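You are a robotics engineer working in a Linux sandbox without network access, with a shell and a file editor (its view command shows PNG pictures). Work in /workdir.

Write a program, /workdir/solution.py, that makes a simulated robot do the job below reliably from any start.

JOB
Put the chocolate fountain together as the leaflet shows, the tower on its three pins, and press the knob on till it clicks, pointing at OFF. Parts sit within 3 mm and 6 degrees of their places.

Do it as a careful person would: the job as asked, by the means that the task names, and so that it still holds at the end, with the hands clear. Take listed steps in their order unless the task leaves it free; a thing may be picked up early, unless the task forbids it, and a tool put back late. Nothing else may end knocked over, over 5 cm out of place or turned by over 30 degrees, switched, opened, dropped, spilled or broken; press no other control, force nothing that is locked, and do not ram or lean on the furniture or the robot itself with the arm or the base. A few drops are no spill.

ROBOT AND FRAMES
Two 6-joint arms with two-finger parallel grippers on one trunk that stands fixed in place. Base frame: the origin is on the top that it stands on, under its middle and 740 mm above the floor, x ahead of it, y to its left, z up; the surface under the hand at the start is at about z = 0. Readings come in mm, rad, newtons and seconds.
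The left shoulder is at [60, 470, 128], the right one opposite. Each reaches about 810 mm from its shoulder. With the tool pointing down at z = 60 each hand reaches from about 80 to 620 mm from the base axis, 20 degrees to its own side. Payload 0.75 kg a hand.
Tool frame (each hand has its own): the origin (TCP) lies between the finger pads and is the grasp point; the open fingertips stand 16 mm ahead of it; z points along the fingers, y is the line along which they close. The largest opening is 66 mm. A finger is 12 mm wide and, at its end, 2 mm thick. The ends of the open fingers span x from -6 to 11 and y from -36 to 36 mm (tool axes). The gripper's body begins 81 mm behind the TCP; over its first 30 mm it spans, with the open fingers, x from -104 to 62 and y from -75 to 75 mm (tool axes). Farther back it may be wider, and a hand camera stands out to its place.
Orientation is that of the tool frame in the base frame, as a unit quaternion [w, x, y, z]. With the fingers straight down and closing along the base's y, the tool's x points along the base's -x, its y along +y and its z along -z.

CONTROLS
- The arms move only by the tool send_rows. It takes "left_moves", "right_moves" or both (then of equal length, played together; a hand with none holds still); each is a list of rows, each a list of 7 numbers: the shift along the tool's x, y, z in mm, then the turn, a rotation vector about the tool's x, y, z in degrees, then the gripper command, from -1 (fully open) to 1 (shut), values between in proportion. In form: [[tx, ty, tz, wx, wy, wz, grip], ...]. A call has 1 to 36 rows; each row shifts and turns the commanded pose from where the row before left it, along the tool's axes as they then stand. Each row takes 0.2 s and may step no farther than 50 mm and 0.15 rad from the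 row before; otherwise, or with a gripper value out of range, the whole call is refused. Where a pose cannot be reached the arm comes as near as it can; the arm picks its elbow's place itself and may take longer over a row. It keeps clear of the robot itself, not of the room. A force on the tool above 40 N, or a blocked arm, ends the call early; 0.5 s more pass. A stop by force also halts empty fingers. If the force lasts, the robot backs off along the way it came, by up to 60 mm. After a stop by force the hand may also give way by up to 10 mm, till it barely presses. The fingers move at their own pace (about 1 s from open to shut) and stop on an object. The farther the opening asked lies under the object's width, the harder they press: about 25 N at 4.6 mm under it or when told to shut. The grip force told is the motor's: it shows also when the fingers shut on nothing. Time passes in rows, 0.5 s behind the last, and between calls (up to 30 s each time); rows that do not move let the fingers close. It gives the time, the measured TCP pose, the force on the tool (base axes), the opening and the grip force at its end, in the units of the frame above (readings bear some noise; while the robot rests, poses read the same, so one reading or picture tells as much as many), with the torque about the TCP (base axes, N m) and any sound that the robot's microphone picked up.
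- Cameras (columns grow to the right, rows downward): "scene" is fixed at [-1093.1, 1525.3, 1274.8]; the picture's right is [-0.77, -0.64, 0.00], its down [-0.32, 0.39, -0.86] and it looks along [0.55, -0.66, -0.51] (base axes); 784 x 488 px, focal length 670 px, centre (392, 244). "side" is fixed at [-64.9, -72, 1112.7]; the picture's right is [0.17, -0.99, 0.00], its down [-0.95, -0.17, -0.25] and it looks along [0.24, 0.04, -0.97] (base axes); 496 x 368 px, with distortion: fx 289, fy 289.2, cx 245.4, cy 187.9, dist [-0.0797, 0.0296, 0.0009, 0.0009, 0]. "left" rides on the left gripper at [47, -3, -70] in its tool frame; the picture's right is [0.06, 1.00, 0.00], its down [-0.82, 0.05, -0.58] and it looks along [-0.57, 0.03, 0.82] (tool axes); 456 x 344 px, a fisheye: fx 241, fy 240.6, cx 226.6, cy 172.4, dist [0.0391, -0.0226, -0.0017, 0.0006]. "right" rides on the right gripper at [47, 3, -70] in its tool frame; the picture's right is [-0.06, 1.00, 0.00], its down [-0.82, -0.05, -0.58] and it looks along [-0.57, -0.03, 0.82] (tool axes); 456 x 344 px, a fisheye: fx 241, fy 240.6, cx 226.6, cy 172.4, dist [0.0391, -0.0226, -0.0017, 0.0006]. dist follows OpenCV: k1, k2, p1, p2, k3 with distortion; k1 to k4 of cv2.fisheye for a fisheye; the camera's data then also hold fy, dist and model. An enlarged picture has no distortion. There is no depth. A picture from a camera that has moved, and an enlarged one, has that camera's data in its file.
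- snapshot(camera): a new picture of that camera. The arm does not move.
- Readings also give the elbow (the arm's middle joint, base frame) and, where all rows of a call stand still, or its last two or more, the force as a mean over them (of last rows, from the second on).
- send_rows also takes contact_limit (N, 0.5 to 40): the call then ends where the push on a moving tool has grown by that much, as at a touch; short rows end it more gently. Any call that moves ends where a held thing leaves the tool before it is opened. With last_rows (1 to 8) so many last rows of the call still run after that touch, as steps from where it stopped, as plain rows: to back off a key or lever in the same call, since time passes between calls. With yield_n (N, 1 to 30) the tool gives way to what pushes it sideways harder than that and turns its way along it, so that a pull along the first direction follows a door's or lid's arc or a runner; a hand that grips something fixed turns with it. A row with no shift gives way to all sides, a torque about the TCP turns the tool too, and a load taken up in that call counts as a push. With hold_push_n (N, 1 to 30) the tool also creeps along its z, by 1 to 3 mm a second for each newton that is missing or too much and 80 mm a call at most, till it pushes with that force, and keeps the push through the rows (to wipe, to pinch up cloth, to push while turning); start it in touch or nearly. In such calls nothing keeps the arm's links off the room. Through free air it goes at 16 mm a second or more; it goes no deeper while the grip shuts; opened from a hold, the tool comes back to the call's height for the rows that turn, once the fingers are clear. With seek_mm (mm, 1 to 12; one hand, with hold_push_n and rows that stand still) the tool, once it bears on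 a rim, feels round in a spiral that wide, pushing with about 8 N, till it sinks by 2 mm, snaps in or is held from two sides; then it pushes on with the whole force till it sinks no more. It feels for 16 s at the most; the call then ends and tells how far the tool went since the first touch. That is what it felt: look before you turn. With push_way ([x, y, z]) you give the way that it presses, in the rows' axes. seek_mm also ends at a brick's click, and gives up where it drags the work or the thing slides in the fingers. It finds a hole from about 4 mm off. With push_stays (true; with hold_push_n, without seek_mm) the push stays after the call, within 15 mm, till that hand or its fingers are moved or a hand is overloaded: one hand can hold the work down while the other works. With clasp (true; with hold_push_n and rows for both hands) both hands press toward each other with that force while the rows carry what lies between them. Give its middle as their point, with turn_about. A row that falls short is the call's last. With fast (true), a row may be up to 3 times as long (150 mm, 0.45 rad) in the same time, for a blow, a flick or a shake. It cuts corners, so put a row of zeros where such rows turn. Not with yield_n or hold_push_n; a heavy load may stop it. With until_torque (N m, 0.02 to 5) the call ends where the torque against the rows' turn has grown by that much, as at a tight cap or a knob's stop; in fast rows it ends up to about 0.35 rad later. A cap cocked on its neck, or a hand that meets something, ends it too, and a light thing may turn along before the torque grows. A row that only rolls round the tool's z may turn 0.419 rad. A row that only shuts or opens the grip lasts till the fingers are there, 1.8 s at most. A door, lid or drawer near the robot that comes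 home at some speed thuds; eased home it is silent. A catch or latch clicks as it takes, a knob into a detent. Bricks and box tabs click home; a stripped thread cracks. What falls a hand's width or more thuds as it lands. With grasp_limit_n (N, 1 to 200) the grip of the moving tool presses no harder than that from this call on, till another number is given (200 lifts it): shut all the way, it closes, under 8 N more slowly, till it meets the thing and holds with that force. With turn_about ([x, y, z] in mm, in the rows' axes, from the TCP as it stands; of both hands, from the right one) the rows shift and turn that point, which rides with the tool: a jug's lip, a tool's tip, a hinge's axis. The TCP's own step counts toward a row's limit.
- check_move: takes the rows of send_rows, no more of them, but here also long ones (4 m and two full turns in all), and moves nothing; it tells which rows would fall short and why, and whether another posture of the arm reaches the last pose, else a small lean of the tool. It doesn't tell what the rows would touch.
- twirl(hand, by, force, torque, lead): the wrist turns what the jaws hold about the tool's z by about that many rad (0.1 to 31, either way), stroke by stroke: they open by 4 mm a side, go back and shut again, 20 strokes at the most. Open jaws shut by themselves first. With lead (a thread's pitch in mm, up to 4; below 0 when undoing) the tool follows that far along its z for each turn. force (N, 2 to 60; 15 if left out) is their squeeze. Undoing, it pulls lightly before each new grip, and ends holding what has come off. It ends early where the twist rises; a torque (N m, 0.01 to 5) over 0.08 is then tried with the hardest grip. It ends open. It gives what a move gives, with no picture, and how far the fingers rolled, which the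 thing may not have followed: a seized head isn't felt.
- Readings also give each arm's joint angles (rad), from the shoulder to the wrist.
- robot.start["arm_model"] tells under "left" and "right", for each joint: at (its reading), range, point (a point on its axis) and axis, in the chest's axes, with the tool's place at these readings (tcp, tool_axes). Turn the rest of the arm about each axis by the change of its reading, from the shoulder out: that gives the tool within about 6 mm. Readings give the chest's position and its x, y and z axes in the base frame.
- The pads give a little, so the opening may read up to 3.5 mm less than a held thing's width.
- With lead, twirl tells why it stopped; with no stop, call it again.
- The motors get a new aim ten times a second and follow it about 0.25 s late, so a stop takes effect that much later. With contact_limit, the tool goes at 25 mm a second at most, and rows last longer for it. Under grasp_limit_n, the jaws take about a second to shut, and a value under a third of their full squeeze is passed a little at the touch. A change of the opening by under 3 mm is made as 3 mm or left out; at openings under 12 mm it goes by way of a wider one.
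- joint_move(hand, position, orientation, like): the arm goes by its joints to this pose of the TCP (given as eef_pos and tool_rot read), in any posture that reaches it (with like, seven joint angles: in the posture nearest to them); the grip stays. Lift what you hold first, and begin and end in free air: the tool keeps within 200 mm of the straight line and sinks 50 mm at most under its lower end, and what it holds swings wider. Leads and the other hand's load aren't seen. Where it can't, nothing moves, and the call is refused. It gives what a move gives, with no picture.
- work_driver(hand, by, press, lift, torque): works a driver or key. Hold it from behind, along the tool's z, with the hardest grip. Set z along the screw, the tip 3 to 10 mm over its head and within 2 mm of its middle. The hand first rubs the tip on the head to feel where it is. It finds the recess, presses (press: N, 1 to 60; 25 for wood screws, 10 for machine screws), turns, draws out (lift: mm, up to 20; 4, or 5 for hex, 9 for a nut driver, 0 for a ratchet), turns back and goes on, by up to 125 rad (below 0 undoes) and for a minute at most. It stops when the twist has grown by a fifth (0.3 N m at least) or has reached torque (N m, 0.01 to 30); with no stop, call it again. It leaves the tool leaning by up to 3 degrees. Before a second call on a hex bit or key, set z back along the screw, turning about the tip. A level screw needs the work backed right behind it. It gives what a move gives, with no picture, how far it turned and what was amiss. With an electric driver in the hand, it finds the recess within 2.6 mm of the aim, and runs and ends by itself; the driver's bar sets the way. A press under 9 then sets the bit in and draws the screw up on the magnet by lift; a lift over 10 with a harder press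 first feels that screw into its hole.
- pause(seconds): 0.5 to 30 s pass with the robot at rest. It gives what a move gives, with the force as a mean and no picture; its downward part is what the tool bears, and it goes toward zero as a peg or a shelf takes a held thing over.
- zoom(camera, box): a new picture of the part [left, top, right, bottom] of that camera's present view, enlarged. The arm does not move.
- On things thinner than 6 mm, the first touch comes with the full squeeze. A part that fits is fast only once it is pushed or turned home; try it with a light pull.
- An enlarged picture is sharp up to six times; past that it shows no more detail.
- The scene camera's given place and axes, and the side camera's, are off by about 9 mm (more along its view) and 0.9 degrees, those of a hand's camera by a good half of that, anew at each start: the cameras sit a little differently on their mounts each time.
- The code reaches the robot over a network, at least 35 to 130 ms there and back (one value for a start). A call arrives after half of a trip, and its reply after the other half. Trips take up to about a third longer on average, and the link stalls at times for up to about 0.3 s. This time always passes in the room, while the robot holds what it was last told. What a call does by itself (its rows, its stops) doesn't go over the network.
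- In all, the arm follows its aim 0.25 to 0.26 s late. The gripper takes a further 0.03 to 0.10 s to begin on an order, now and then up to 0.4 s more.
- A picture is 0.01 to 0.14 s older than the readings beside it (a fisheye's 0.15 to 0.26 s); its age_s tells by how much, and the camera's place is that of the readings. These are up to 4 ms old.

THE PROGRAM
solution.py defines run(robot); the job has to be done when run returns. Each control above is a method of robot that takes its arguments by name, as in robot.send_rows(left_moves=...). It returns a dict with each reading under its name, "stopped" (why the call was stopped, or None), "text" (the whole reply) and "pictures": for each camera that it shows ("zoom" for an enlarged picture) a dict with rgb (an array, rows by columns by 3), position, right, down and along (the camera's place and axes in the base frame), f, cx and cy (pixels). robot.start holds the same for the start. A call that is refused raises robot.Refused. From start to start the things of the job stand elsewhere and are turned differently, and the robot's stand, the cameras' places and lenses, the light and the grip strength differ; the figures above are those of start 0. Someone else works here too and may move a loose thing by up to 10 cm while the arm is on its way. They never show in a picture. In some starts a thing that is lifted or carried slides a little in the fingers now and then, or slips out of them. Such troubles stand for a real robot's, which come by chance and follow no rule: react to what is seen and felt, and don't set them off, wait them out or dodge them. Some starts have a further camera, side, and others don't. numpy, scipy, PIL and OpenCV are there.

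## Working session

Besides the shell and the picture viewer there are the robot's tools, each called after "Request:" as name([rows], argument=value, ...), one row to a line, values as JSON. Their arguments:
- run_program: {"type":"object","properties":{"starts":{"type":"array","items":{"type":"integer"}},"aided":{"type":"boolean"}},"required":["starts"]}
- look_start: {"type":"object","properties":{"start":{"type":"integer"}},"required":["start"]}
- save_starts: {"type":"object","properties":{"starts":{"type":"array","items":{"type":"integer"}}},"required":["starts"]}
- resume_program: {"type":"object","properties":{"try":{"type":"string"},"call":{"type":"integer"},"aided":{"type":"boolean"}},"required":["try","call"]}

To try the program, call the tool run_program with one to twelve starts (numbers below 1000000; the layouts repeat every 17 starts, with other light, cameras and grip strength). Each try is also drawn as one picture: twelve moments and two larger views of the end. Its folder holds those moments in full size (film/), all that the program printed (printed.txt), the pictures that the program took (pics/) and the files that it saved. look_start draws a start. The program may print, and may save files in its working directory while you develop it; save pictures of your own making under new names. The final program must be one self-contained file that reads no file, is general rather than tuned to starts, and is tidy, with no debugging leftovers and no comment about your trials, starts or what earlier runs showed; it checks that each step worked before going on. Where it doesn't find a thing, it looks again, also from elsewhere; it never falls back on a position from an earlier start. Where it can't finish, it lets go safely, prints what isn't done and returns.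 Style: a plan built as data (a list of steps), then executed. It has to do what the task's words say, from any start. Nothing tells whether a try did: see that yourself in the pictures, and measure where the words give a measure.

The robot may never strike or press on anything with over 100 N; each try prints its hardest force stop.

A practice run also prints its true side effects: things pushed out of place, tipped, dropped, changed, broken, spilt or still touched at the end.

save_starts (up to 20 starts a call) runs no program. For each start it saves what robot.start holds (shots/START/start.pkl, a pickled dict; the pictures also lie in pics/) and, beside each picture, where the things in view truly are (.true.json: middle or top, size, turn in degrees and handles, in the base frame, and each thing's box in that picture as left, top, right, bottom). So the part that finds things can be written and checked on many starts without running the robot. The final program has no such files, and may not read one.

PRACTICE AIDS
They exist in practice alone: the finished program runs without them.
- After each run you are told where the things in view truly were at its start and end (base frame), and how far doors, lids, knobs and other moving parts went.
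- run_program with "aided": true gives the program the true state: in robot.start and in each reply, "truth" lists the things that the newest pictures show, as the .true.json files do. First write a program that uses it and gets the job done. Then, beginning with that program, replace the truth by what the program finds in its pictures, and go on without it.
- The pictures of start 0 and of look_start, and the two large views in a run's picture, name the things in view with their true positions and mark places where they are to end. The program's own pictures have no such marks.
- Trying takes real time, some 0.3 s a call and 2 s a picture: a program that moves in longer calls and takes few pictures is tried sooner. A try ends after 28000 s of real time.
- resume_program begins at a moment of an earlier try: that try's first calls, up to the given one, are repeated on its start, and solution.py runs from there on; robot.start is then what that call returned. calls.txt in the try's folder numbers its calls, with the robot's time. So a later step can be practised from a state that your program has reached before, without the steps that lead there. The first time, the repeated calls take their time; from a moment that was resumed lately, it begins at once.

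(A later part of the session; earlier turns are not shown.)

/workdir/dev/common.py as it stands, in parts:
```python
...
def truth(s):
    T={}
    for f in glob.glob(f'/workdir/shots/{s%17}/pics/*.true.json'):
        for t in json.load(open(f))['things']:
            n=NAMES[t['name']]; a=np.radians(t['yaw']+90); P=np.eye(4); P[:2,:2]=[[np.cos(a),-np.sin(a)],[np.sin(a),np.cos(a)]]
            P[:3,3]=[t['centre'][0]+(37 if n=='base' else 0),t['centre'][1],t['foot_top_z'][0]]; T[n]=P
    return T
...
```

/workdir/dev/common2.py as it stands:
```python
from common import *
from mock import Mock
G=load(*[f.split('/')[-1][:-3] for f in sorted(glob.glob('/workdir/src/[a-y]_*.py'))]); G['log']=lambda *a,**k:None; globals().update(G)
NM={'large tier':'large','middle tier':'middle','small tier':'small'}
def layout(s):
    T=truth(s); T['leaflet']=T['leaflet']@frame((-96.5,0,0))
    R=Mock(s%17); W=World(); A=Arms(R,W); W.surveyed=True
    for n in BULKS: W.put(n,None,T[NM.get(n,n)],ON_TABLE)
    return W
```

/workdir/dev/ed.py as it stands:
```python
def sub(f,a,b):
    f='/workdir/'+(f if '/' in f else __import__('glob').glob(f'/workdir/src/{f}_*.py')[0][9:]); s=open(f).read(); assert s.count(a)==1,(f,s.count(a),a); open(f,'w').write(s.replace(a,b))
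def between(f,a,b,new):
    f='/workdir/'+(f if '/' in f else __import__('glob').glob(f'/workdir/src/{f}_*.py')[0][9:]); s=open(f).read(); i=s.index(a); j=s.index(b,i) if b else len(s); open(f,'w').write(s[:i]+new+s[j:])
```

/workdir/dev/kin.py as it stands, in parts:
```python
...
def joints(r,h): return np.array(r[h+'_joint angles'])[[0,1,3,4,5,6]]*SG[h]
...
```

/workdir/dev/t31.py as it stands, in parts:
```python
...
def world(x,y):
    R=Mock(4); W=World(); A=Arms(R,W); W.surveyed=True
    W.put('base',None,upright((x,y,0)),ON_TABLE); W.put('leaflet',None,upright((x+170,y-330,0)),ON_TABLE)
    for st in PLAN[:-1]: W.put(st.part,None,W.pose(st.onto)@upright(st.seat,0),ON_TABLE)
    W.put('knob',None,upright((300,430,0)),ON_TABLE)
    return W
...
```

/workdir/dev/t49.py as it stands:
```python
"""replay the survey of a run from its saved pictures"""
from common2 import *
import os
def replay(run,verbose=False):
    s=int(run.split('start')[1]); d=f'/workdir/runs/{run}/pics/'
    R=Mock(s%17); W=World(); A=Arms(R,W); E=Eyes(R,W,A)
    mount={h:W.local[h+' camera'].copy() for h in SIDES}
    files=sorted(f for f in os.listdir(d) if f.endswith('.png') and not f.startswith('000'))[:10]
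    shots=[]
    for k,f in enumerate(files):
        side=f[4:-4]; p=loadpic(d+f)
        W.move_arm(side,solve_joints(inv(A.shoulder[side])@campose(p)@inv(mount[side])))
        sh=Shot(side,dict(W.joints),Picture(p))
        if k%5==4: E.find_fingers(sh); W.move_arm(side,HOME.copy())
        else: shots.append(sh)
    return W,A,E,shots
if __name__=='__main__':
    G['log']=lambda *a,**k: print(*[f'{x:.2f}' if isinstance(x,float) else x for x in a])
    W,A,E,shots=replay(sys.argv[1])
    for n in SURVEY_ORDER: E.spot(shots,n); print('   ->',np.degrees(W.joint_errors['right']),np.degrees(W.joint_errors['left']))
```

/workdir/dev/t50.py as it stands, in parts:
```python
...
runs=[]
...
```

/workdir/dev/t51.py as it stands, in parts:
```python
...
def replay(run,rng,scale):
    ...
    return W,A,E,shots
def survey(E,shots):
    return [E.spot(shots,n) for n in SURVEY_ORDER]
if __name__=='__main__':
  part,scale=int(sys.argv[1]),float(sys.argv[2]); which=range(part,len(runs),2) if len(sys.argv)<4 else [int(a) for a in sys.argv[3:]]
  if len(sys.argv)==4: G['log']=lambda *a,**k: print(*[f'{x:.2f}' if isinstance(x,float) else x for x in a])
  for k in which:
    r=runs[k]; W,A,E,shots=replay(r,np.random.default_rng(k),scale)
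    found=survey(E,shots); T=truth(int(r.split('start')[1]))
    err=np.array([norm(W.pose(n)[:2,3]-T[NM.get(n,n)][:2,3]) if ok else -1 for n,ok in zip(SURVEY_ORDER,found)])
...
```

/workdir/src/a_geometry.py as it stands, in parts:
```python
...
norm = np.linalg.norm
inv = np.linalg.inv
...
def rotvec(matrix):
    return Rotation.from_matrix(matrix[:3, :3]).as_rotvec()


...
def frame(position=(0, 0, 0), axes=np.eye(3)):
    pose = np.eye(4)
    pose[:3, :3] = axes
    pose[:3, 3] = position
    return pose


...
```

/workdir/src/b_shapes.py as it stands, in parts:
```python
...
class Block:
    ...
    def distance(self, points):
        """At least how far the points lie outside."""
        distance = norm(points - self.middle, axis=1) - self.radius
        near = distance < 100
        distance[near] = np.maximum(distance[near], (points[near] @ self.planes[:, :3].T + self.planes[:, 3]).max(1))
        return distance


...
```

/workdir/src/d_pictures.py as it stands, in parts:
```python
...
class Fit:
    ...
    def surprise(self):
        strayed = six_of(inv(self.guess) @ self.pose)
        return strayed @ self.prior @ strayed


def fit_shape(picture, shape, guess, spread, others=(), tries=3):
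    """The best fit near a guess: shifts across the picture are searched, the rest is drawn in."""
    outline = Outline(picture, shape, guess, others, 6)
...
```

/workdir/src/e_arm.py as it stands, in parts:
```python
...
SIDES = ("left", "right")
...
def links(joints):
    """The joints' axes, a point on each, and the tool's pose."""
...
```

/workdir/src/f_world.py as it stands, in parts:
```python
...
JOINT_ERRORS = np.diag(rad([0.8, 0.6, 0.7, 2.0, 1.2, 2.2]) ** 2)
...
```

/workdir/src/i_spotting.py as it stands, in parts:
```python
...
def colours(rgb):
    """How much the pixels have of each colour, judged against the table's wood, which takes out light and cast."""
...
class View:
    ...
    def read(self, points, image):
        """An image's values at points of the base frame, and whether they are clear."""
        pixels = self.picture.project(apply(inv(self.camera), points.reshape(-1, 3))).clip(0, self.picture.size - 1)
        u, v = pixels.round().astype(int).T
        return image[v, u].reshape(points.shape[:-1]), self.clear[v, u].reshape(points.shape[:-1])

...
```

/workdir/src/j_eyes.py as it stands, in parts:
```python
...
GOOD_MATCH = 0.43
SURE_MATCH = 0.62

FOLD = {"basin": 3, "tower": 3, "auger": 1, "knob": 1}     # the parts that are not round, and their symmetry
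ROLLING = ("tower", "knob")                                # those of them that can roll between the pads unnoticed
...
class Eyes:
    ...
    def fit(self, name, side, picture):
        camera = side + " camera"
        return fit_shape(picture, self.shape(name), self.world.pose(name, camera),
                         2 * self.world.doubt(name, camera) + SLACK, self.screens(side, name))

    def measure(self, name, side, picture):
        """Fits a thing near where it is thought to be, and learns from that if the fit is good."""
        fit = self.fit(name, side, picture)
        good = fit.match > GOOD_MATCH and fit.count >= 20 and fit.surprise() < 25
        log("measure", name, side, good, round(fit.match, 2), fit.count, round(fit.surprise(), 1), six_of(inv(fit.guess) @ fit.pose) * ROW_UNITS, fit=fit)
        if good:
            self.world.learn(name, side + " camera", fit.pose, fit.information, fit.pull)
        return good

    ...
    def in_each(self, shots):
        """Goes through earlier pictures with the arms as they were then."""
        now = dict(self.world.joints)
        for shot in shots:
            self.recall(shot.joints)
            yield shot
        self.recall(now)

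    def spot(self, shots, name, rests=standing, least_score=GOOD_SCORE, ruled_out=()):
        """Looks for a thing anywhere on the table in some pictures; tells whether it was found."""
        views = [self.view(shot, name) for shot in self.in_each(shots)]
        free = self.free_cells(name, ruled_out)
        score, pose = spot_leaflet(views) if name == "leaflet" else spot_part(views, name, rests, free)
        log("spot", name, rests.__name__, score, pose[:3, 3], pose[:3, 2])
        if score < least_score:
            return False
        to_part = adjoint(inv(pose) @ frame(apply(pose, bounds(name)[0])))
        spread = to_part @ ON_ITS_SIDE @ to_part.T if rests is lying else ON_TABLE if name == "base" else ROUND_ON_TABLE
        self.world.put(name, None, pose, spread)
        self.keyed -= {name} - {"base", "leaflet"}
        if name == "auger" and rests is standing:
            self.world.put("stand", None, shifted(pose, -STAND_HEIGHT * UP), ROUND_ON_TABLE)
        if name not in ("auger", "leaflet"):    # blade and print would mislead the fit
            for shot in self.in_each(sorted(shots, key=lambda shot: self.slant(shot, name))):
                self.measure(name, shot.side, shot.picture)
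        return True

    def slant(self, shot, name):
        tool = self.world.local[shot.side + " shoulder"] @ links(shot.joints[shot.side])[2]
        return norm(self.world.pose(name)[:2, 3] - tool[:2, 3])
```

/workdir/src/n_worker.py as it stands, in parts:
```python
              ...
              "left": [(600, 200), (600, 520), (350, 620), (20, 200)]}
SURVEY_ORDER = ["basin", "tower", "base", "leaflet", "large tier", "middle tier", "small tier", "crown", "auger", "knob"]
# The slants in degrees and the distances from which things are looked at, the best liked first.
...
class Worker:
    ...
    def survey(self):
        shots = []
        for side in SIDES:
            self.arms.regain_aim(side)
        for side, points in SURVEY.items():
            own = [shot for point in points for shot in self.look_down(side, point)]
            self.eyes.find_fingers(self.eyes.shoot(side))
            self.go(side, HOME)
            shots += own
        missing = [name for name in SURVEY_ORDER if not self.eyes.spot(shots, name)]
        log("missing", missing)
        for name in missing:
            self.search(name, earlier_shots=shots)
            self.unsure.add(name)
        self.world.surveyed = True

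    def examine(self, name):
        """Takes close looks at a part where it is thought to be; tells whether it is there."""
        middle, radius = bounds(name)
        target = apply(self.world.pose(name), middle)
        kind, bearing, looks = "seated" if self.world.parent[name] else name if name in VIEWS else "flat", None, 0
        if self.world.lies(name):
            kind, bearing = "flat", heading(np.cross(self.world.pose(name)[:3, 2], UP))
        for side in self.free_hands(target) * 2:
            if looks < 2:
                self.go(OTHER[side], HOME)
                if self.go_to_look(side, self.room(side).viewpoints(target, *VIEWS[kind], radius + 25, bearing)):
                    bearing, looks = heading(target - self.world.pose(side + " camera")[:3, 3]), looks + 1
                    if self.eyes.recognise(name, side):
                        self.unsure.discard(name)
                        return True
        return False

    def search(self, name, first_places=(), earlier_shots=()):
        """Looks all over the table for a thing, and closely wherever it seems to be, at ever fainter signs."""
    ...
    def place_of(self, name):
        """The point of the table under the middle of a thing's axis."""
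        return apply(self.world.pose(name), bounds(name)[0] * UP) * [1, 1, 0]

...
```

```bash
cd /workdir/dev && python - <<'E'
from ed import *
sub('j','good = fit.match > GOOD_MATCH and fit.count >= 20 and fit.surprise() < 25','good = fit.match - 0.01 * fit.surprise() > GOOD_MATCH and fit.count >= 20 and fit.surprise() < 25')
sub('j','''            for shot in self.in_each(sorted(shots, key=lambda shot: self.slant(shot, name))):
''','''            near = [shot for shot in shots if self.distance(shot, name) < FARTHEST]
            for shot in self.in_each(sorted(near, key=lambda shot: self.distance(shot, name))):
''')
sub('j','def slant(self, shot, name):','def distance(self, shot, name):')
sub('j','SURE_MATCH = 0.62\n','SURE_MATCH = 0.62\nFARTHEST = 550.0                                  # from farther off, other edges may pass for a thing\'s\n')
s=open('t51.py').read()
s=s.replace("T=truth(int(r.split('start')[1]))","T=truth(int(r.split('start')[1])); T['leaflet']=T['leaflet']@frame((-96.5,0,0))")
open('t51.py','w').write(s)
E
export OMP_NUM_THREADS=1 OPENBLAS_NUM_THREADS=1; (python t51.py 0 0.8 > /tmp/t51a_0.txt 2>&1 &) ; timeout 570 python t51.py 1 0.8 > /tmp/t51a_1.txt 2>&1; sleep 8; cat /tmp/t51a_?.txt | wc -l; cat /tmp/t51a_?.txt | sort -n | grep -E "BAD|miss|Error"; python t49.py 048_start626 | grep -v "False 0.00" | cut -c1-150 | head -30
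```

```text
102
3 024_start205 [  9  -1  -1 605 215  -1  95  -1  11   7] BAD
4 024_start208 [ 4 -1  6 18  4  8  3  8  5  7] miss
6 024_start210 [ 4 -1  4 12  4  6  3  7  2  3] miss
21 029_start302 [-1  6  5 24  2  8  3  6  3  4] miss
23 029_start304 [-1  7  4  5  3  4  2  4 11  3] miss
35 030_start314 [ 1  3  3  6  5  5  8 -1  4  4] miss
40 031_start314 [ 2  6  3 10  5  6 10 -1  5  3] miss
45 032_start402 [ 2  4 -1 14  3  6  1  6  4  3] miss
47 032_start404 [ 7 91  7 11  5  9  7  9  8  5] BAD
49 032_start406 [ -1  -1  -1  91  -1  -1  26  18 514  43] BAD
55 033_start412 [-1 19 13 37 12 16 10 16 13 17] miss
57 033_start414 [-1 -1  4 12  4  6  1  5  6  5] miss
67 036_start419 [ 4  5 -1 54  5  6  4  6  8  5] BAD
76 039_start15 [ 14  22  -1  47 176  -1  22  13  21  39] BAD
77 040_start15 [-1 -1 10  6  7  7  5  6  9  6] miss
87 047_start605 [-1  7  5 25  5  8  4  5  4  4] miss
95 048_start627 [-1  7  6  5  5  6  5  7  9  6] miss
fingers right 0.81 [ 0.54 -5.12  1.54  0.18  0.11 -0.18]
fingers left 0.90 [-1.13  3.32 -1.04  0.21  0.01 -0.26]
spot basin standing 0.6815956 [352.75 505.13   0.  ] [0. 0. 1.]
measure basin left True 0.78 139 0.30 [ 3.96  2.11 -1.24 -0.52  0.35 -0.71]
measure basin left True 0.78 189 0.60 [-4.24 -0.9   0.3  -0.31  0.34 -0.08]
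measure basin left True 0.60 57 0.20 [-1.99  0.55 -0.09 -0.01  0.17  0.42]
   -> [0. 0. 0. 0. 0. 0.] [-0.24 -0.02  0.2   0.91  0.19 -0.08]
spot tower standing 0.779867 [375.21 307.84   0.  ] [0. 0. 1.]
measure tower left True 0.70 131 0.30 [-0.03  0.48 -2.17  0.06 -0.02  0.07]
measure tower left True 0.71 134 1.30 [-1.02  2.25  0.06 -0.15  0.32  0.09]
measure tower left True 0.81 95 0.40 [ 0.97 -0.74  0.52 -0.31 -0.15  0.12]
measure tower left True 0.76 99 1.50 [-0.22  2.74 -1.51  0.08  0.27  0.12]
measure tower right True 0.69 138 1.60 [ 9.27  3.91 -2.32 -0.68 -2.17  1.05]
measure tower right True 0.70 89 0.30 [-0.15  1.79 -1.74 -0.15 -0.22  0.05]
   -> [-0.48 -0.11  0.02  2.01  0.57  1.14] [-0.01  0.29  0.01  1.    0.04  0.26]
spot base standing 0.62264615 [407.49 149.36   0.  ] [0. 0. 1.]
measure base left True 0.75 197 1.10 [ 3.52  0.1  -2.39  0.04 -0.17  0.23]
measure base left True 0.82 167 0.30 [ 0.79 -0.58 -0.61 -0.1  -0.05 -0.11]
measure base left True 0.79 196 0.40 [-0.17 -0.15 -1.55  0.02  0.17  0.1 ]
measure base left True 0.74 175 0.70 [ 0.3  -1.36 -0.79 -0.07  0.13  0.17]
measure base right True 0.73 138 0.90 [-2.7   3.2  -1.39  0.05  0.3  -0.3 ]
measure base right True 0.73 202 1.80 [ 2.07  5.54 -2.05  0.15  0.05  0.66]
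measure base right True 0.73 104 1.40 [ 5.96  2.14  3.67  0.12 -0.77 -0.07]
   -> [-0.76 -0.25  0.09  2.    0.98  0.82] [ 0.03  0.22 -0.11  1.02  0.17  0.27]
spot leaflet standing 0.9380522 [ 578. -156.    0.] [0. 0. 1.]
   -> [-0.76 -0.25  0.09  2.    0.98  0.82] [ 0.03  0.22 -0.11  1.02  0.17  0.27]
spot large tier standing 0.69590575 [129.67  74.37   0.  ] [0. 0. 1.]
measure large tier left True 0.73 105 0.30 [ 0.23  0.58 -1.07  0.18 -0.06  0.  ]
measure large tier left True 0.75 107 0.10 [-0.63 -0.21  0.16  0.02  0.   -0.03]
measure large tier right True 0.70 59 0.10 [-0.2   1.48 -0.21 -0.02 -0.04 -0.08]
```

```bash
cd /workdir/dev && export OMP_NUM_THREADS=1 OPENBLAS_NUM_THREADS=1; for k in 3 49 76 47 67 21; do python t51.py 0 0.8 $k | grep -v "False 0.00" | cut -c1-130 | awk '/spot large/{skip=1} !skip || /^[0-9]+ 0/' ; echo; done
```

```text
fingers right 0.88 [-1.28  1.81  6.85 -0.09 -0.06  0.09]
fingers left 0.86 [-6.56  1.08  6.07  0.22 -0.1  -0.27]
spot basin standing 0.63285375 [303.78 421.13   0.  ] [0. 0. 1.]
measure basin left True 0.80 101 0.50 [ 6.95  9.42 -1.94 -0.12 -0.28 -0.4 ]
measure basin left True 0.67 189 4.70 [-10.98  -9.72   0.68  -2.4    0.45  -1.94]
measure basin left True 0.57 38 2.40 [-8.6   4.26 -2.49 -0.56  1.28 -0.25]
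measure basin left True 0.65 64 0.10 [-0.36 -0.88 -1.14 -0.06 -0.08  0.16]
spot tower standing 0.35188413 [532.28 252.07   0.  ] [0. 0. 1.]
spot base standing 0.3543659 [309.36 150.26   0.  ] [0. 0. 1.]
spot leaflet standing 0.7223763 [692. 468.   0.] [0. 0. 1.]
3 024_start205 [  9  -1  -1 605 215  -1  95  -1  11   7] BAD

fingers right 0.83 [-2.88 -0.38  2.24 -0.06 -0.02  0.1 ]
fingers left 0.91 [-1.61  3.21 -0.82  0.1  -0.03 -0.19]
spot basin standing 0.37671718 [250.09 417.59   0.  ] [0. 0. 1.]
spot tower standing 0.31158864 [546.62 308.21   0.  ] [0. 0. 1.]
spot base standing 0.39210975 [361.3  129.84   0.  ] [0. 0. 1.]
spot leaflet standing 0.7458826 [ 662. -228.    0.] [0. 0. 1.]
49 032_start406 [ -1  -1  -1  91  -1  -1  26  18 514  43] BAD

fingers right 0.84 [-3.65 -4.16  3.25 -0.04  0.13  0.04]
fingers left 0.93 [11.38  3.42 -5.63 -0.03 -0.07 -0.05]
spot basin standing 0.53874296 [250.7  449.53   0.  ] [0. 0. 1.]
measure basin left True 0.67 189 6.20 [  4.26   4.32 -12.9   -0.77   3.05  -1.49]
measure basin left False 0.95 10 0.10 [ 0.17  2.01  0.71  0.25  0.08 -0.06]
measure basin left True 0.81 57 10.90 [ 10.07 -21.79  -0.47  -1.28  -0.57   4.81]
spot tower standing 0.4281147 [574.89 348.76   0.  ] [0. 0. 1.]
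measure tower left True 0.75 140 2.50 [ 2.33 -0.76 -4.46 -0.49  1.6  -0.39]
measure tower left True 0.80 38 1.40 [-1.1   3.79  2.42  0.31  0.05  0.47]
measure tower left True 0.77 66 1.30 [-1.73  0.23 -5.64  0.08  0.73 -0.18]
spot base standing 0.41130817 [399.   168.51   0.  ] [0. 0. 1.]
spot leaflet standing 0.7118229 [ 632. -186.    0.] [0. 0. 1.]
76 039_start15 [ 14  22  -1  47 176  -1  22  13  21  39] BAD

fingers right 0.87 [ 0.24 -5.41  6.18  0.2  -0.11 -0.31]
fingers left 0.85 [-12.03  -0.53   1.47   0.15  -0.12  -0.11]
spot basin standing 0.54392755 [352.9 399.    0. ] [0. 0. 1.]
measure basin left True 0.79 141 0.40 [-2.94  5.82  4.11  0.77 -0.42  0.45]
measure basin left True 0.74 189 7.90 [ -2.12 -11.96  12.24  -0.66  -3.04  -2.03]
measure basin left True 0.58 32 1.80 [ 0.3  -7.7  -0.6  -0.28 -0.2  -0.84]
measure basin left True 0.69 121 2.50 [-6.   -1.35 -1.49 -0.35 -0.23  1.48]
spot tower standing 0.5558572 [597.34 472.28   0.  ] [0. 0. 1.]
measure tower left False 0.83 15 0.50 [ 8.29 -9.17  0.23 -0.1  -0.06 -0.4 ]
measure tower left False 0.49 98 26.50 [-72.18 -25.1   -7.7   -0.82   1.02  -0.92]
measure tower left False 0.76 131 34.00 [-81.08 -35.96  -9.61  -0.42   1.42  -1.46]
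spot base standing 0.5599388 [394.56 136.32   0.  ] [0. 0. 1.]
measure base left True 0.77 198 2.40 [ 4.67 -3.   -5.96  0.55 -0.09  1.23]
measure base left True 0.78 196 1.50 [ 2.4  -2.18  0.58 -0.33 -0.02 -0.2 ]
measure base left True 0.79 202 3.60 [-1.33  1.86 -6.15  0.55  0.62 -0.08]
measure base left True 0.73 203 2.00 [ 2.7  -2.16  0.85 -0.12 -0.16  0.19]
measure base right True 0.79 202 5.80 [57.49 14.3  11.57  1.54 -2.28 -2.76]
measure base right True 0.80 142 1.90 [-2.1   4.41  0.68 -0.07  0.72  0.52]
measure base right True 0.71 92 0.20 [ 1.9  -0.85 -0.93 -0.18 -0.2  -0.1 ]
spot leaflet standing 0.85180134 [ 554. -210.    0.] [0. 0. 1.]
47 032_start404 [ 7 91  7 11  5  9  7  9  8  5] BAD

fingers right 0.86 [ 2.16  5.21 -4.08  0.06  0.07 -0.24]
fingers left 0.88 [-3.68 -5.28  1.23  0.17  0.01 -0.24]
spot basin standing 0.62827516 [343.19 443.09   0.  ] [0. 0. 1.]
measure basin left True 0.78 138 0.90 [-3.44  0.63  6.1   0.82  0.21  0.23]
measure basin left True 0.80 189 0.80 [-0.89 -2.96 -2.79  0.71  0.94 -1.46]
measure basin left True 0.69 97 1.60 [ 4.53  1.69  3.79  0.93  0.05 -0.61]
spot tower standing 0.54974544 [524.35 437.85   0.  ] [0. 0. 1.]
measure tower left True 0.85 75 0.10 [ 2.01  0.64 -1.05  0.2   0.13  0.06]
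measure tower left True 0.83 115 0.30 [-0.06  0.93 -0.89 -0.09  0.35 -0.07]
measure tower left True 0.79 140 0.20 [ 0.41  0.55 -1.29  0.08  0.17  0.03]
spot base standing 0.38785803 [401.75 151.35   0.  ] [0. 0. 1.]
spot leaflet standing 0.66531074 [ 530. -156.    0.] [0. 0. 1.]
67 036_start419 [ 4  5 -1 54  5  6  4  6  8  5] BAD

fingers right 0.90 [ 2.2  -1.97 -4.11  0.19 -0.09 -0.32]
fingers left 0.90 [-1.42  0.76 -2.52 -0.08  0.11  0.2 ]
spot basin standing 0.3560723 [370.2  458.01   0.  ] [0. 0. 1.]
spot tower standing 0.68221426 [576.66 496.57   0.  ] [0. 0. 1.]
measure tower left True 0.71 71 3.20 [-36.29   8.83  -4.34   1.79   2.29   0.65]
measure tower left True 0.68 102 14.40 [ 19.09 -18.35  18.3    1.02  -2.61  -5.84]
measure tower left True 0.76 139 9.30 [ 6.01 -0.95 21.46  0.87 -2.07  0.36]
spot base standing 0.5458763 [442.81 166.86   0.  ] [0. 0. 1.]
measure base left True 0.75 205 3.40 [ 0.98 -5.3  -0.47  0.68 -1.61  0.24]
measure base left True 0.83 177 6.40 [ 3.59  3.9  -9.45  1.28 -0.98  0.26]
measure base left True 0.80 203 10.30 [10.77  0.78  9.22  0.03 -1.72  0.46]
measure base left True 0.79 192 0.30 [ 0.64  0.93 -0.65  0.17 -0.09  0.27]
measure base right True 0.77 171 2.80 [ 5.03  0.55 15.7   1.97  0.92 -3.28]
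measure base right True 0.73 200 1.40 [ 1.51  0.85  2.33  0.4  -0.27 -0.79]
measure base right True 0.67 92 1.70 [ 2.71  3.51  1.6  -0.18 -0.71  0.68]
spot leaflet standing 0.8482093 [ 572. -210.    0.] [0. 0. 1.]
21 029_start302 [-1  6  5 24  2  8  3  6  3  4] miss
```

```bash
cd /workdir/dev && python - <<'E'
s=open('t51.py').read()
s=s.replace("""    return [E.spot(shots,n) for n in SURVEY_ORDER]
""","""    V=os.environ.get('V','0'); found={}
    if V=='1':
        found['base']=E.spot(shots,'base',least_score=0.25)
    return [found.get(n) or E.spot(shots,n) for n in SURVEY_ORDER]
""")
open('t51.py','w').write(s)
E
export OMP_NUM_THREADS=1 OPENBLAS_NUM_THREADS=1 V=1; (python t51.py 0 0.8 > /tmp/t51a_0.txt 2>&1 &) ; timeout 570 python t51.py 1 0.8 > /tmp/t51a_1.txt 2>&1; sleep 8; cat /tmp/t51a_?.txt | wc -l; cat /tmp/t51a_?.txt | sort -n | grep -E "BAD|miss|Error"
```

```text
102
3 024_start205 [  9  -1  -1 605 215  -1  95  -1  11   7] BAD
35 030_start314 [ 1  2  3  2  5  4  8 -1  3  5] miss
40 031_start314 [ 4  5  2  6  2  3  7 -1  3  3] miss
54 033_start411 [  4   3 666  23   2   4   1   2   4   3] BAD
```

```bash
cd /workdir/dev && export OMP_NUM_THREADS=1 OPENBLAS_NUM_THREADS=1 V=1; for k in 3 54; do python t51.py 0 0.8 $k | grep -v "False 0.00" | cut -c1-130 | awk '/spot large/{skip=1} !skip || /^[0-9]+ 0/' ; echo; done; python - <<'E'
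from t51 import *
for k in (3,54):
    W,A,E,shots=replay(runs[k],np.random.default_rng(k),0.8)
    ims=[]
    for sh in shots:
        c=colours(sh.picture.rgb); ims.append(np.vstack([sh.picture.rgb,(np.dstack([c['red'],c['brown'],c['pale']])*255).astype(np.uint8)]))
    cv2.imwrite(f'/workdir/v/st{k}.jpg',cv2.resize(np.vstack([np.hstack(ims[:4]),np.hstack(ims[4:])]),None,fx=0.75,fy=0.75)[:,:,::-1])
    print(truth(int(runs[k].split('start')[1]))['base'][:3,3])
E
```

```text
fingers right 0.88 [-1.28  1.81  6.85 -0.09 -0.06  0.09]
fingers left 0.86 [-6.56  1.08  6.07  0.22 -0.1  -0.27]
spot base standing 0.24045517 [303.95 123.18   0.  ] [0. 0. 1.]
spot basin standing 0.63285375 [303.78 421.13   0.  ] [0. 0. 1.]
measure basin left True 0.80 101 0.50 [ 6.95  9.42 -1.94 -0.12 -0.28 -0.4 ]
measure basin left True 0.67 189 4.70 [-10.98  -9.72   0.68  -2.4    0.45  -1.94]
measure basin left True 0.57 38 2.40 [-8.6   4.26 -2.49 -0.56  1.28 -0.25]
measure basin left True 0.65 64 0.10 [-0.36 -0.88 -1.14 -0.06 -0.08  0.16]
spot tower standing 0.35188413 [532.28 252.07   0.  ] [0. 0. 1.]
spot base standing 0.3543659 [309.36 150.26   0.  ] [0. 0. 1.]
spot leaflet standing 0.7223763 [692. 468.   0.] [0. 0. 1.]
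3 024_start205 [  9  -1  -1 605 215  -1  95  -1  11   7] BAD

fingers right 0.82 [ 3.79  5.06 -6.68  0.16  0.09 -0.27]
fingers left 0.84 [ 3.85  1.23 -3.09  0.22 -0.1  -0.36]
spot base standing 0.32329324 [ 684.82 -413.02    0.  ] [0. 0. 1.]
measure base right False 0.29 100 12.70 [ 70.18 -92.52  22.64  -4.95  -2.34  -2.37]
measure base right False 0.25 84 8.20 [120.22 -41.76  -3.46  -0.73  -4.34  14.35]
spot basin standing 0.6386885 [210.37 330.22   0.  ] [0. 0. 1.]
measure basin left True 0.72 174 0.10 [ 2.23 -2.36 -0.07  0.23 -0.3   0.02]
measure basin left True 0.72 146 0.50 [-2.92  3.69 -1.01  0.75  0.17 -0.18]
measure basin left True 0.65 31 1.00 [ 3.32  0.18  0.4   0.17  0.25 -1.01]
measure basin left False 0.46 16 0.50 [ 3.55 -1.28 -0.07 -0.61  0.01  0.51]
measure basin right True 0.64 197 10.10 [-45.74 -58.9  -60.8   -5.38   1.64   3.22]
spot tower standing 0.7659232 [459.17 369.     0.  ] [0. 0. 1.]
measure tower left True 0.65 134 1.80 [ 1.    5.58 -0.66  0.78 -0.9  -0.4 ]
measure tower left True 0.74 138 2.20 [ 4.83 -4.81 -1.15 -0.27 -0.27 -1.52]
measure tower left True 0.78 65 0.20 [ 0.62 -1.04  0.71 -0.1  -0.09 -0.08]
spot leaflet standing 0.8317339 [ 440. -276.    0.] [0. 0. 1.]
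54 033_start411 [  4   3 666  23   2   4   1   2   4   3] BAD

[310. 150.   0.]
[260. 100.   0.]
```

View /workdir/v/st54.jpg

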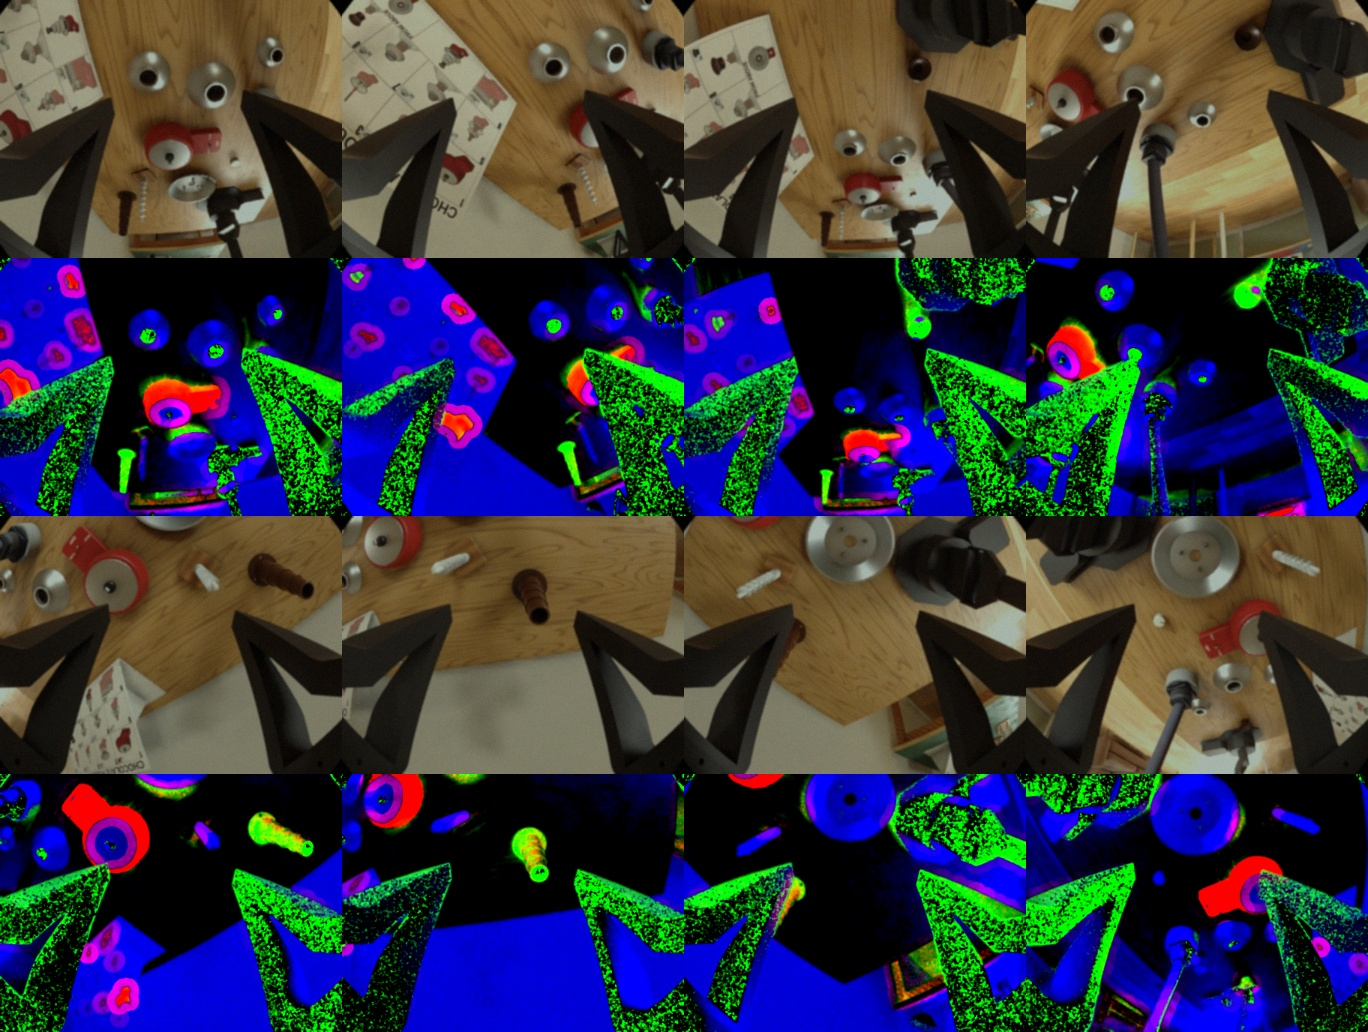

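```bash
cd /workdir/dev && python - <<'E'
from ed import *
sub('j','''        good = fit.match - 0.01 * fit.surprise() > GOOD_MATCH and fit.count >= 20 and fit.surprise() < 25
''','''        least = GOOD_MATCH if self.world.surveyed else FIRST_MATCH
        good = fit.match - 0.01 * fit.surprise() > least and fit.count >= 20 and fit.surprise() < 25
''')
sub('j','''SURE_MATCH = 0.62
FARTHEST = 550.0                                  # from farther off, other edges may pass for a thing's
''','''FIRST_MATCH = 0.55      # while the arms' errors are not known yet, a false fit would do more harm
SURE_MATCH = 0.62
FARTHEST = 550.0        # from farther off, other edges may pass for a thing's
''')
s=open('/workdir/src/j_eyes.py').read()
i=s.index('        if name not in ("auger", "leaflet"):'); j=s.index('    def distance(self, shot, name)')
print(s[i:j])
s=s[:i]+'''        if name in ("auger", "leaflet"):    # blade and print would mislead a fit
            return True
        near = sorted((shot for shot in shots if self.distance(shot, name) < FARTHEST), key=lambda shot: self.distance(shot, name))
        fitted = [self.measure(name, shot.side, shot.picture) for shot in self.in_each(near)]
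        return name != "base" or any(fitted)    # the leaflet's pictures of the base have its colours

'''+s[j:]
s=s.replace('''        near = sorted((shot for shot in shots if self.distance(shot, name) < FARTHEST), key=lambda shot: self.distance(shot, name))
''','''        near = [shot for shot in shots if self.distance(shot, name) < FARTHEST]
        near.sort(key=lambda shot: self.distance(shot, name))
''')
open('/workdir/src/j_eyes.py','w').write(s)
sub('n','''SURVEY_ORDER = ["basin", "tower", "base", "leaflet",''','''SURVEY_ORDER = ["basin", "tower", "leaflet",''')
sub('n','''        missing = [name for name in SURVEY_ORDER if not self.eyes.spot(shots, name)]
''','''        self.find_base(shots)
        missing = [name for name in SURVEY_ORDER if not self.eyes.spot(shots, name)]
''')
sub('n','''    def examine(self, name):
''','''    def find_base(self, shots):
        """The base comes first: both hands see it from several sides, which tells how the arms err."""
        ruled_out = []
        for _ in range(5):
            if self.eyes.spot(shots, "base", standing, -np.inf, ruled_out):
                return
            ruled_out.append(self.place_of("base"))
        self.search("base", earlier_shots=shots)

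    def examine(self, name):
''')
s=open('t51.py').read()
i=s.index('def survey'); j=s.index("if __name__")
s=s[:i]+'''def survey(E,shots):
    w=Worker.__new__(Worker); w.eyes=E; w.world=E.world; ok=[True]
    w.search=lambda *a,**k: ok.__setitem__(0,False)
    w.find_base(shots)
    f={n:E.spot(shots,n) for n in G['SURVEY_ORDER']}; f['base']=ok[0]
    return [f[n] for n in SURVEY_ORDER]
SURVEY_ORDER=["basin", "tower", "base", "leaflet", "large tier", "middle tier", "small tier", "crown", "auger", "knob"]
'''+s[j:]
s=s.replace("np.random.default_rng(k)","np.random.default_rng(k+int(os.environ.get('SEED',0)))")
open('t51.py','w').write(s)
E
export OMP_NUM_THREADS=1 OPENBLAS_NUM_THREADS=1; (python t51.py 0 0.8 > /tmp/t51a_0.txt 2>&1 &) ; timeout 570 python t51.py 1 0.8 > /tmp/t51a_1.txt 2>&1; sleep 8; cat /tmp/t51a_?.txt | wc -l; cat /tmp/t51a_?.txt | sort -n | grep -E "BAD|miss|Error"
```

```text
        if name not in ("auger", "leaflet"):    # blade and print would mislead the fit
            near = [shot for shot in shots if self.distance(shot, name) < FARTHEST]
            for shot in self.in_each(sorted(near, key=lambda shot: self.distance(shot, name))):
                self.measure(name, shot.side, shot.picture)
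        return True


102
31 030_start309 [ 8 10 13 43 -1 20 -1 -1 12  8] BAD
35 030_start314 [ 1  2  3  2  5  4  8 -1  4  5] miss
40 031_start314 [ 6  8  6  7  3  5  2 -1  6  5] miss
54 033_start411 [  4   4  56  22  -1   4  48  -1   2 300] BAD
55 033_start412 [-1 60 16 92 10 61  9 -1 46 52] BAD
77 040_start15 [-1 14 11 17 11 11  3 10 15 11] miss
100 048_start632 [11 19 19 32 -1 26 67 -1 18 11] BAD
```

```bash
cd /workdir/dev && export OMP_NUM_THREADS=1 OPENBLAS_NUM_THREADS=1; for k in 31 54 55 100; do python t51.py 0 0.8 $k | grep -v "False 0.00" | cut -c1-130 | awk '/spot large/{skip=1} !skip || /^[0-9]+ 0/' ; echo; done
```

```text
fingers right 0.89 [-5.43  0.03  1.02  0.17  0.04 -0.27]
fingers left 0.86 [ 2.4   5.04 -2.99  0.25 -0.1  -0.34]
spot base standing 0.39024064 [235.04  98.     0.  ] [0. 0. 1.]
measure base left True 0.77 143 1.70 [-4.16 -3.34 -2.69  1.23  0.65 -5.78]
measure base left True 0.62 112 2.20 [ 0.57  3.84 -7.48  0.71 -0.8  -0.84]
measure base left True 0.73 104 0.60 [-2.41  2.32 -0.27  0.56  0.25 -0.84]
measure base left True 0.59 177 1.20 [ 2.35  3.18 -1.37 -0.16 -0.46 -0.79]
measure base right False 0.52 206 6.50 [-39.58 -23.45 -40.57  -0.01   5.05  -2.56]
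measure base right True 0.59 36 2.00 [11.55 -9.15  9.52  0.39 -1.49 -3.88]
measure base right False 0.36 139 11.50 [28.86 13.71 20.41 -2.28 -2.07  3.4 ]
measure base right False 0.34 202 11.50 [-18.25  -6.87 -30.55  -0.2    3.56  -1.82]
spot basin standing 0.58250564 [183.26 308.24   0.  ] [0. 0. 1.]
measure basin left True 0.79 173 3.20 [-0.56  1.19  4.99  0.3   0.11  0.08]
measure basin left True 0.72 155 1.20 [ 0.48 -0.7   2.32 -0.03 -0.02  0.03]
measure basin left True 0.94 31 1.30 [ 2.18 -1.03 -0.3  -0.03 -0.01 -0.16]
measure basin right False 0.31 197 19.50 [-40.11   6.74  27.69   3.07  -0.16   5.54]
spot tower standing 0.6293455 [441.81 362.15   0.  ] [0. 0. 1.]
measure tower left True 0.73 133 0.30 [ 0.29  0.88 -1.19 -0.28 -0.02  0.05]
measure tower left True 0.78 138 0.30 [ 0.49 -0.48 -0.67 -0.24  0.   -0.06]
measure tower left True 0.73 104 0.40 [-0.58 -1.08 -1.11 -0.1   0.29 -0.03]
spot leaflet standing 0.72860354 [ 434. -312.    0.] [0. 0. 1.]
31 030_start309 [ 8 10 13 43 -1 20 -1 -1 12  8] BAD

fingers right 0.82 [ 3.79  5.06 -6.68  0.16  0.09 -0.27]
fingers left 0.84 [ 3.85  1.23 -3.09  0.22 -0.1  -0.36]
spot base standing 0.32329324 [ 684.82 -413.02    0.  ] [0. 0. 1.]
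measure base right False 0.29 100 12.70 [ 70.18 -92.52  22.64  -4.95  -2.34  -2.37]
measure base right False 0.25 84 8.20 [120.22 -41.76  -3.46  -0.73  -4.34  14.35]
spot base standing 0.25811478 [244.66  29.04   0.  ] [0. 0. 1.]
measure base left False 0.57 168 10.00 [-55.42  71.82 -10.49   2.62   1.4    5.42]
measure base right False 0.39 195 0.20 [ 6.41  5.4  -2.26  0.18 -0.95 -2.56]
measure base right True 0.72 47 1.00 [-9.31 -4.74 -9.61 -1.62 -0.39 -0.1 ]
measure base left False 0.41 74 8.40 [67.08 62.31 19.11  2.87 -4.46  6.64]
measure base right False 0.54 144 2.50 [-2.57 10.49 -5.49 -0.39 -1.38  3.24]
measure base left False 0.66 116 12.20 [-66.49  62.79 -25.78   3.25   3.03   2.28]
measure base right False 0.66 192 13.10 [-31.1  -15.71 -36.13  -3.64  -2.14   2.49]
spot basin standing 0.6348888 [210.25 330.21   0.  ] [0. 0. 1.]
measure basin left True 0.72 174 0.10 [ 2.35 -2.35 -0.07  0.24 -0.31  0.02]
measure basin left True 0.72 146 0.50 [-2.91  3.68 -1.01  0.75  0.17 -0.18]
measure basin left True 0.65 31 1.00 [ 3.34  0.19  0.4   0.17  0.25 -1.02]
measure basin left False 0.46 16 0.50 [ 3.56 -1.3  -0.06 -0.62  0.02  0.51]
measure basin right False 0.66 176 17.20 [-39.25 -53.12 -48.89  -4.58   1.35   2.26]
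spot tower standing 0.50475544 [470.08 377.68   0.  ] [0. 0. 1.]
measure tower left True 0.65 134 3.90 [-9.11  8.58 -0.42  1.64 -0.79 -0.64]
measure tower left True 0.74 139 3.40 [ 6.94 -5.59 -0.2  -0.21 -0.43 -1.97]
measure tower left True 0.78 65 0.30 [ 1.05 -0.75  1.1  -0.04 -0.16 -0.06]
spot leaflet standing 0.6749158 [ 422. -294.    0.] [0. 0. 1.]
54 033_start411 [  4   4  56  22  -1   4  48  -1   2 300] BAD

fingers right 0.85 [ 8.95 -2.68 -2.67  0.14  0.09 -0.29]
fingers left 0.80 [-5.22  4.24 -2.41 -0.23 -0.32  0.24]
spot base standing 0.3740494 [394.25 152.68   0.  ] [0. 0. 1.]
measure base left False 0.53 186 6.70 [-62.24  29.01  18.8    3.65   4.65   8.32]
measure base left False 0.52 171 4.90 [-66.04  16.74  -7.54   0.58   3.56   8.57]
measure base left False 0.53 199 4.80 [-63.22  31.2   21.1    2.92   3.74  -1.18]
measure base left False 0.51 201 5.30 [-77.03  18.25  12.58   1.57   4.41   9.2 ]
measure base right True 0.57 195 1.50 [-15.08  -8.22  -4.67  -0.41  -0.45   6.38]
measure base right True 0.56 190 0.80 [ 3.46  2.41 -2.96 -0.68 -0.61  0.72]
measure base right False 0.47 40 0.20 [-1.52 -0.08  2.77 -0.06  0.27 -0.01]
spot basin standing 0.36754724 [296.25 458.12   0.  ] [0. 0. 1.]
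spot tower standing 0.45843393 [762.22 479.25   0.  ] [0. 0. 1.]
measure tower left True 0.74 140 16.40 [-42.57  -6.95  28.49   2.19  -0.91  -1.14]
measure tower left True 0.68 101 3.90 [-3.45 -8.96  3.25 -0.79 -1.28 -0.44]
spot leaflet standing 0.90106696 [656. -96.   0.] [0. 0. 1.]
55 033_start412 [-1 60 16 92 10 61  9 -1 46 52] BAD

fingers right 0.82 [-5.26  3.45  0.75  0.18  0.01 -0.21]
fingers left 0.88 [ 3.46  0.62 -5.86  0.17  0.   -0.18]
spot base standing 0.4091133 [233.53  44.95   0.  ] [0. 0. 1.]
measure base left True 0.64 179 6.40 [-9.11 61.45 -5.38  1.12 -0.55  7.28]
measure base right False 0.51 199 5.00 [  1.19 -11.96 -31.24  -3.64   0.32  -0.32]
measure base left False 0.49 148 2.10 [-2.16 -7.93 -2.86 -0.74  0.48  0.1 ]
measure base right True 0.59 22 1.00 [-20.58  11.2   12.17   1.24   1.55  -1.37]
measure base left True 0.76 22 2.50 [ -1.13 -10.46   3.    -1.21   0.3   -0.37]
measure base right False 0.60 158 16.90 [ 24.69 -16.94 -39.38  -5.18  -0.39  -0.03]
measure base left True 0.69 112 2.60 [-5.4   4.16 -5.6   0.79 -0.39  0.22]
measure base right False 0.31 198 5.00 [-12.55  -9.38   2.6   -0.     0.37  -1.16]
spot basin standing 0.56484216 [180.29 305.07   0.  ] [0. 0. 1.]
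measure basin left True 0.74 172 0.30 [-1.78  1.78  1.52  0.15  0.1  -0.05]
measure basin left True 0.75 147 2.70 [ 4.82 -4.53  0.3  -0.36 -0.24 -0.25]
measure basin left True 0.76 31 0.70 [ 2.27 -0.1  -0.17 -0.04  0.07 -0.42]
measure basin right False 0.23 196 11.80 [-4.18  1.68 33.68  3.33 -0.45  0.95]
spot tower standing 0.5591057 [440.29 351.84   0.  ] [0. 0. 1.]
measure tower left True 0.65 134 0.30 [ 1.42  1.78 -0.71 -0.25 -0.21  0.09]
measure tower left True 0.73 136 0.30 [ 0.23  0.18 -1.34 -0.15  0.2  -0.06]
measure tower left True 0.76 66 0.50 [-0.19 -2.08 -0.26 -0.22  0.05 -0.2 ]
spot leaflet standing 0.7639683 [ 434. -300.    0.] [0. 0. 1.]
100 048_start632 [11 19 19 32 -1 26 67 -1 18 11] BAD
```

```bash
cd /workdir/dev && python - <<'E'
from ed import *
s=open('/workdir/src/j_eyes.py').read()
i=s.index('        near = [shot for shot in shots if self.distance'); j=s.index('    def distance(self, shot, name)')
s=s[:i]+'''        fitted = self.refine([shot for shot in shots if self.distance(shot, name) < FARTHEST], name)
        return fitted or name != "base"     # the leaflet's pictures of the base have its colours

    def refine(self, shots, name):
        """Measures a thing in earlier pictures, always in the most convincing one next; tells whether any was good."""
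        left = list(shots)
        while left:
            fits = [self.fit(name, shot.side, shot.picture) for shot in self.in_each(left)]
            best = int(np.argmax([fit.count * (fit.merit() - FIRST_MATCH) for fit in fits]))
            if not any([self.measure(name, shot.side, shot.picture) for shot in self.in_each([left[best]])]):
                break
            del left[best]
        return len(left) < len(shots)

'''+s[j:]
s=s.replace('fit.match - 0.01 * fit.surprise() > least','fit.merit() > least')
open('/workdir/src/j_eyes.py','w').write(s)
sub('d','''        return strayed @ self.prior @ strayed
''','''        return strayed @ self.prior @ strayed

    def merit(self):
        return self.match - 0.01 * self.surprise()
''')
E
export OMP_NUM_THREADS=1 OPENBLAS_NUM_THREADS=1; time python t51.py 0 0.8 3 15 22 31 47 48 49 54 55 67 76 77 94 100
```

```text
3 024_start205 [5 4 5 3 2 3 5 2 8 6] 
15 028_start235 [4 3 3 4 4 1 5 2 5 4] 
22 029_start303 [3 3 2 3 5 2 5 2 8 4] 
31 030_start309 [4 4 4 3 3 3 3 3 6 4] 
47 032_start404 [ 5  7  6 14  4  8  7  8  6  4] 
48 032_start405 [3 2 3 4 3 1 4 1 6 3] 
49 032_start406 [ 7  8  5 11  5  6  5  6 11  6] 
54 033_start411 [  5   5  56  22  -1   4  48  -1   1 300] BAD
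55 033_start412 [-1 65 19 92 11 14 10 -1 47 55] BAD
67 036_start419 [ 3  4  5 14  4  7  2  7  4  3] 
76 039_start15 [ 8  9  8 14  6  6  2  3 12  5] 
77 040_start15 [-1 15 11 17 11 12  4 11 15 11] miss
94 048_start626 [ 3  2  2 10  2  2  2  2  4  3] 
100 048_start632 [10 20 20 11 25 28 40 21 20 11] BAD
real	3m9.656s
user	3m8.487s
sys	0m0.724s
```

```bash
cd /workdir/dev && export OMP_NUM_THREADS=1 OPENBLAS_NUM_THREADS=1; (for k in 54 100; do python t51.py 0 0.8 $k | grep -v "False 0.00" | cut -c1-130 | awk '/spot basin/{skip=1} !skip || /^[0-9]+ 0/' ; echo; done > /tmp/a.txt &); python - <<'E'
from t51 import *
for k in (54,55,77,100,3,49):
    W,A,E,shots=replay(runs[k],np.random.default_rng(k),0.0); survey(E,shots)
    rng=np.random.default_rng(k); delta={h:0.8*rng.normal(size=6)*np.sqrt(np.diag(JOINT_ERRORS)) for h in SIDES}
    for h in SIDES:
        e=W.joint_errors[h]-delta[h]; sh=[s for s in shots if s.side==h]
        print(k,h,np.degrees(e).round(1),[round(np.degrees(norm(rotvec(inv(links(s.joints[h])[2])@links(s.joints[h]+e)[2]))),1) for s in sh])
E
cat /tmp/a.txt
```

```text
54 left [ 1.2 -0.3 -0.4 -3.7  0.9 -3.9] [np.float64(5.0), np.float64(5.0), np.float64(5.0), np.float64(5.1)]
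54 right [ 0.1 -0.4 -1.1  3.5 -2.5  5.3] [np.float64(6.5), np.float64(6.3), np.float64(6.5), np.float64(6.6)]
55 left [ 0.6  1.1  0.1 -5.1  1.7  1. ] [np.float64(6.0), np.float64(6.0), np.float64(6.0), np.float64(6.0)]
55 right [-1.6  0.1 -0.6 -1.2  0.2 -2.4] [np.float64(1.2), np.float64(1.1), np.float64(1.2), np.float64(1.2)]
77 left [-1.8  0.1 -1.6  8.2 -1.3  2.5] [np.float64(8.2), np.float64(8.2), np.float64(8.1), np.float64(8.2)]
77 right [-0.6 -0.7  0.9  4.   1.5 -3.4] [np.float64(6.0), np.float64(6.1), np.float64(6.0), np.float64(5.9)]
100 left [ 1.2 -0.3 -0.3 -1.7  1.3 -3.6] [np.float64(4.5), np.float64(4.5), np.float64(4.5), np.float64(4.5)]
100 right [-0.7 -0.9 -1.   1.1 -2.   2.1] [np.float64(4.7), np.float64(4.7), np.float64(4.7), np.float64(4.7)]
3 left [-1.8  1.  -0.1  3.2  1.4 -2.2] [np.float64(4.1), np.float64(4.1), np.float64(4.1), np.float64(4.1)]
3 right [ 0.9 -0.   0.6 -5.1  0.7  2.6] [np.float64(6.0), np.float64(6.1), np.float64(6.0), np.float64(6.0)]
49 left [-1.8 -0.8 -0.3  8.1 -0.9  2.3] [np.float64(7.9), np.float64(7.9), np.float64(7.8), np.float64(7.9)]
49 right [-0.3  0.7 -0.1  5.3  1.6 -0.1] [np.float64(5.7), np.float64(5.6), np.float64(5.7), np.float64(5.7)]
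fingers right 0.82 [ 3.79  5.06 -6.68  0.16  0.09 -0.27]
fingers left 0.84 [ 3.85  1.23 -3.09  0.22 -0.1  -0.36]
spot base standing 0.32329324 [ 684.82 -413.02    0.  ] [0. 0. 1.]
spot base standing 0.25811478 [244.66  29.04   0.  ] [0. 0. 1.]
measure base right True 0.72 47 1.00 [-9.31 -4.74 -9.61 -1.62 -0.39 -0.1 ]
54 033_start411 [  5   5  56  22  -1   4  48  -1   1 300] BAD

fingers right 0.82 [-5.26  3.45  0.75  0.18  0.01 -0.21]
fingers left 0.88 [ 3.46  0.62 -5.86  0.17  0.   -0.18]
spot base standing 0.4091133 [233.53  44.95   0.  ] [0. 0. 1.]
measure base left True 0.67 112 4.90 [-21.64  62.38 -15.26   2.19   0.73  -0.05]
measure base left True 0.61 175 1.00 [ 0.22 -0.96  1.32 -0.88 -0.25 -3.99]
measure base right True 0.65 53 5.30 [ -2.4  -15.63 -23.22  -3.5    0.56  -4.06]
measure base left True 0.60 21 1.90 [ 2.48 -7.31  3.69 -1.16 -0.19 -0.23]
measure base right False 0.53 177 4.90 [-8.66 12.31 -5.86  0.13 -0.2   0.74]
100 048_start632 [10 20 20 11 25 28 40 21 20 11] BAD
```

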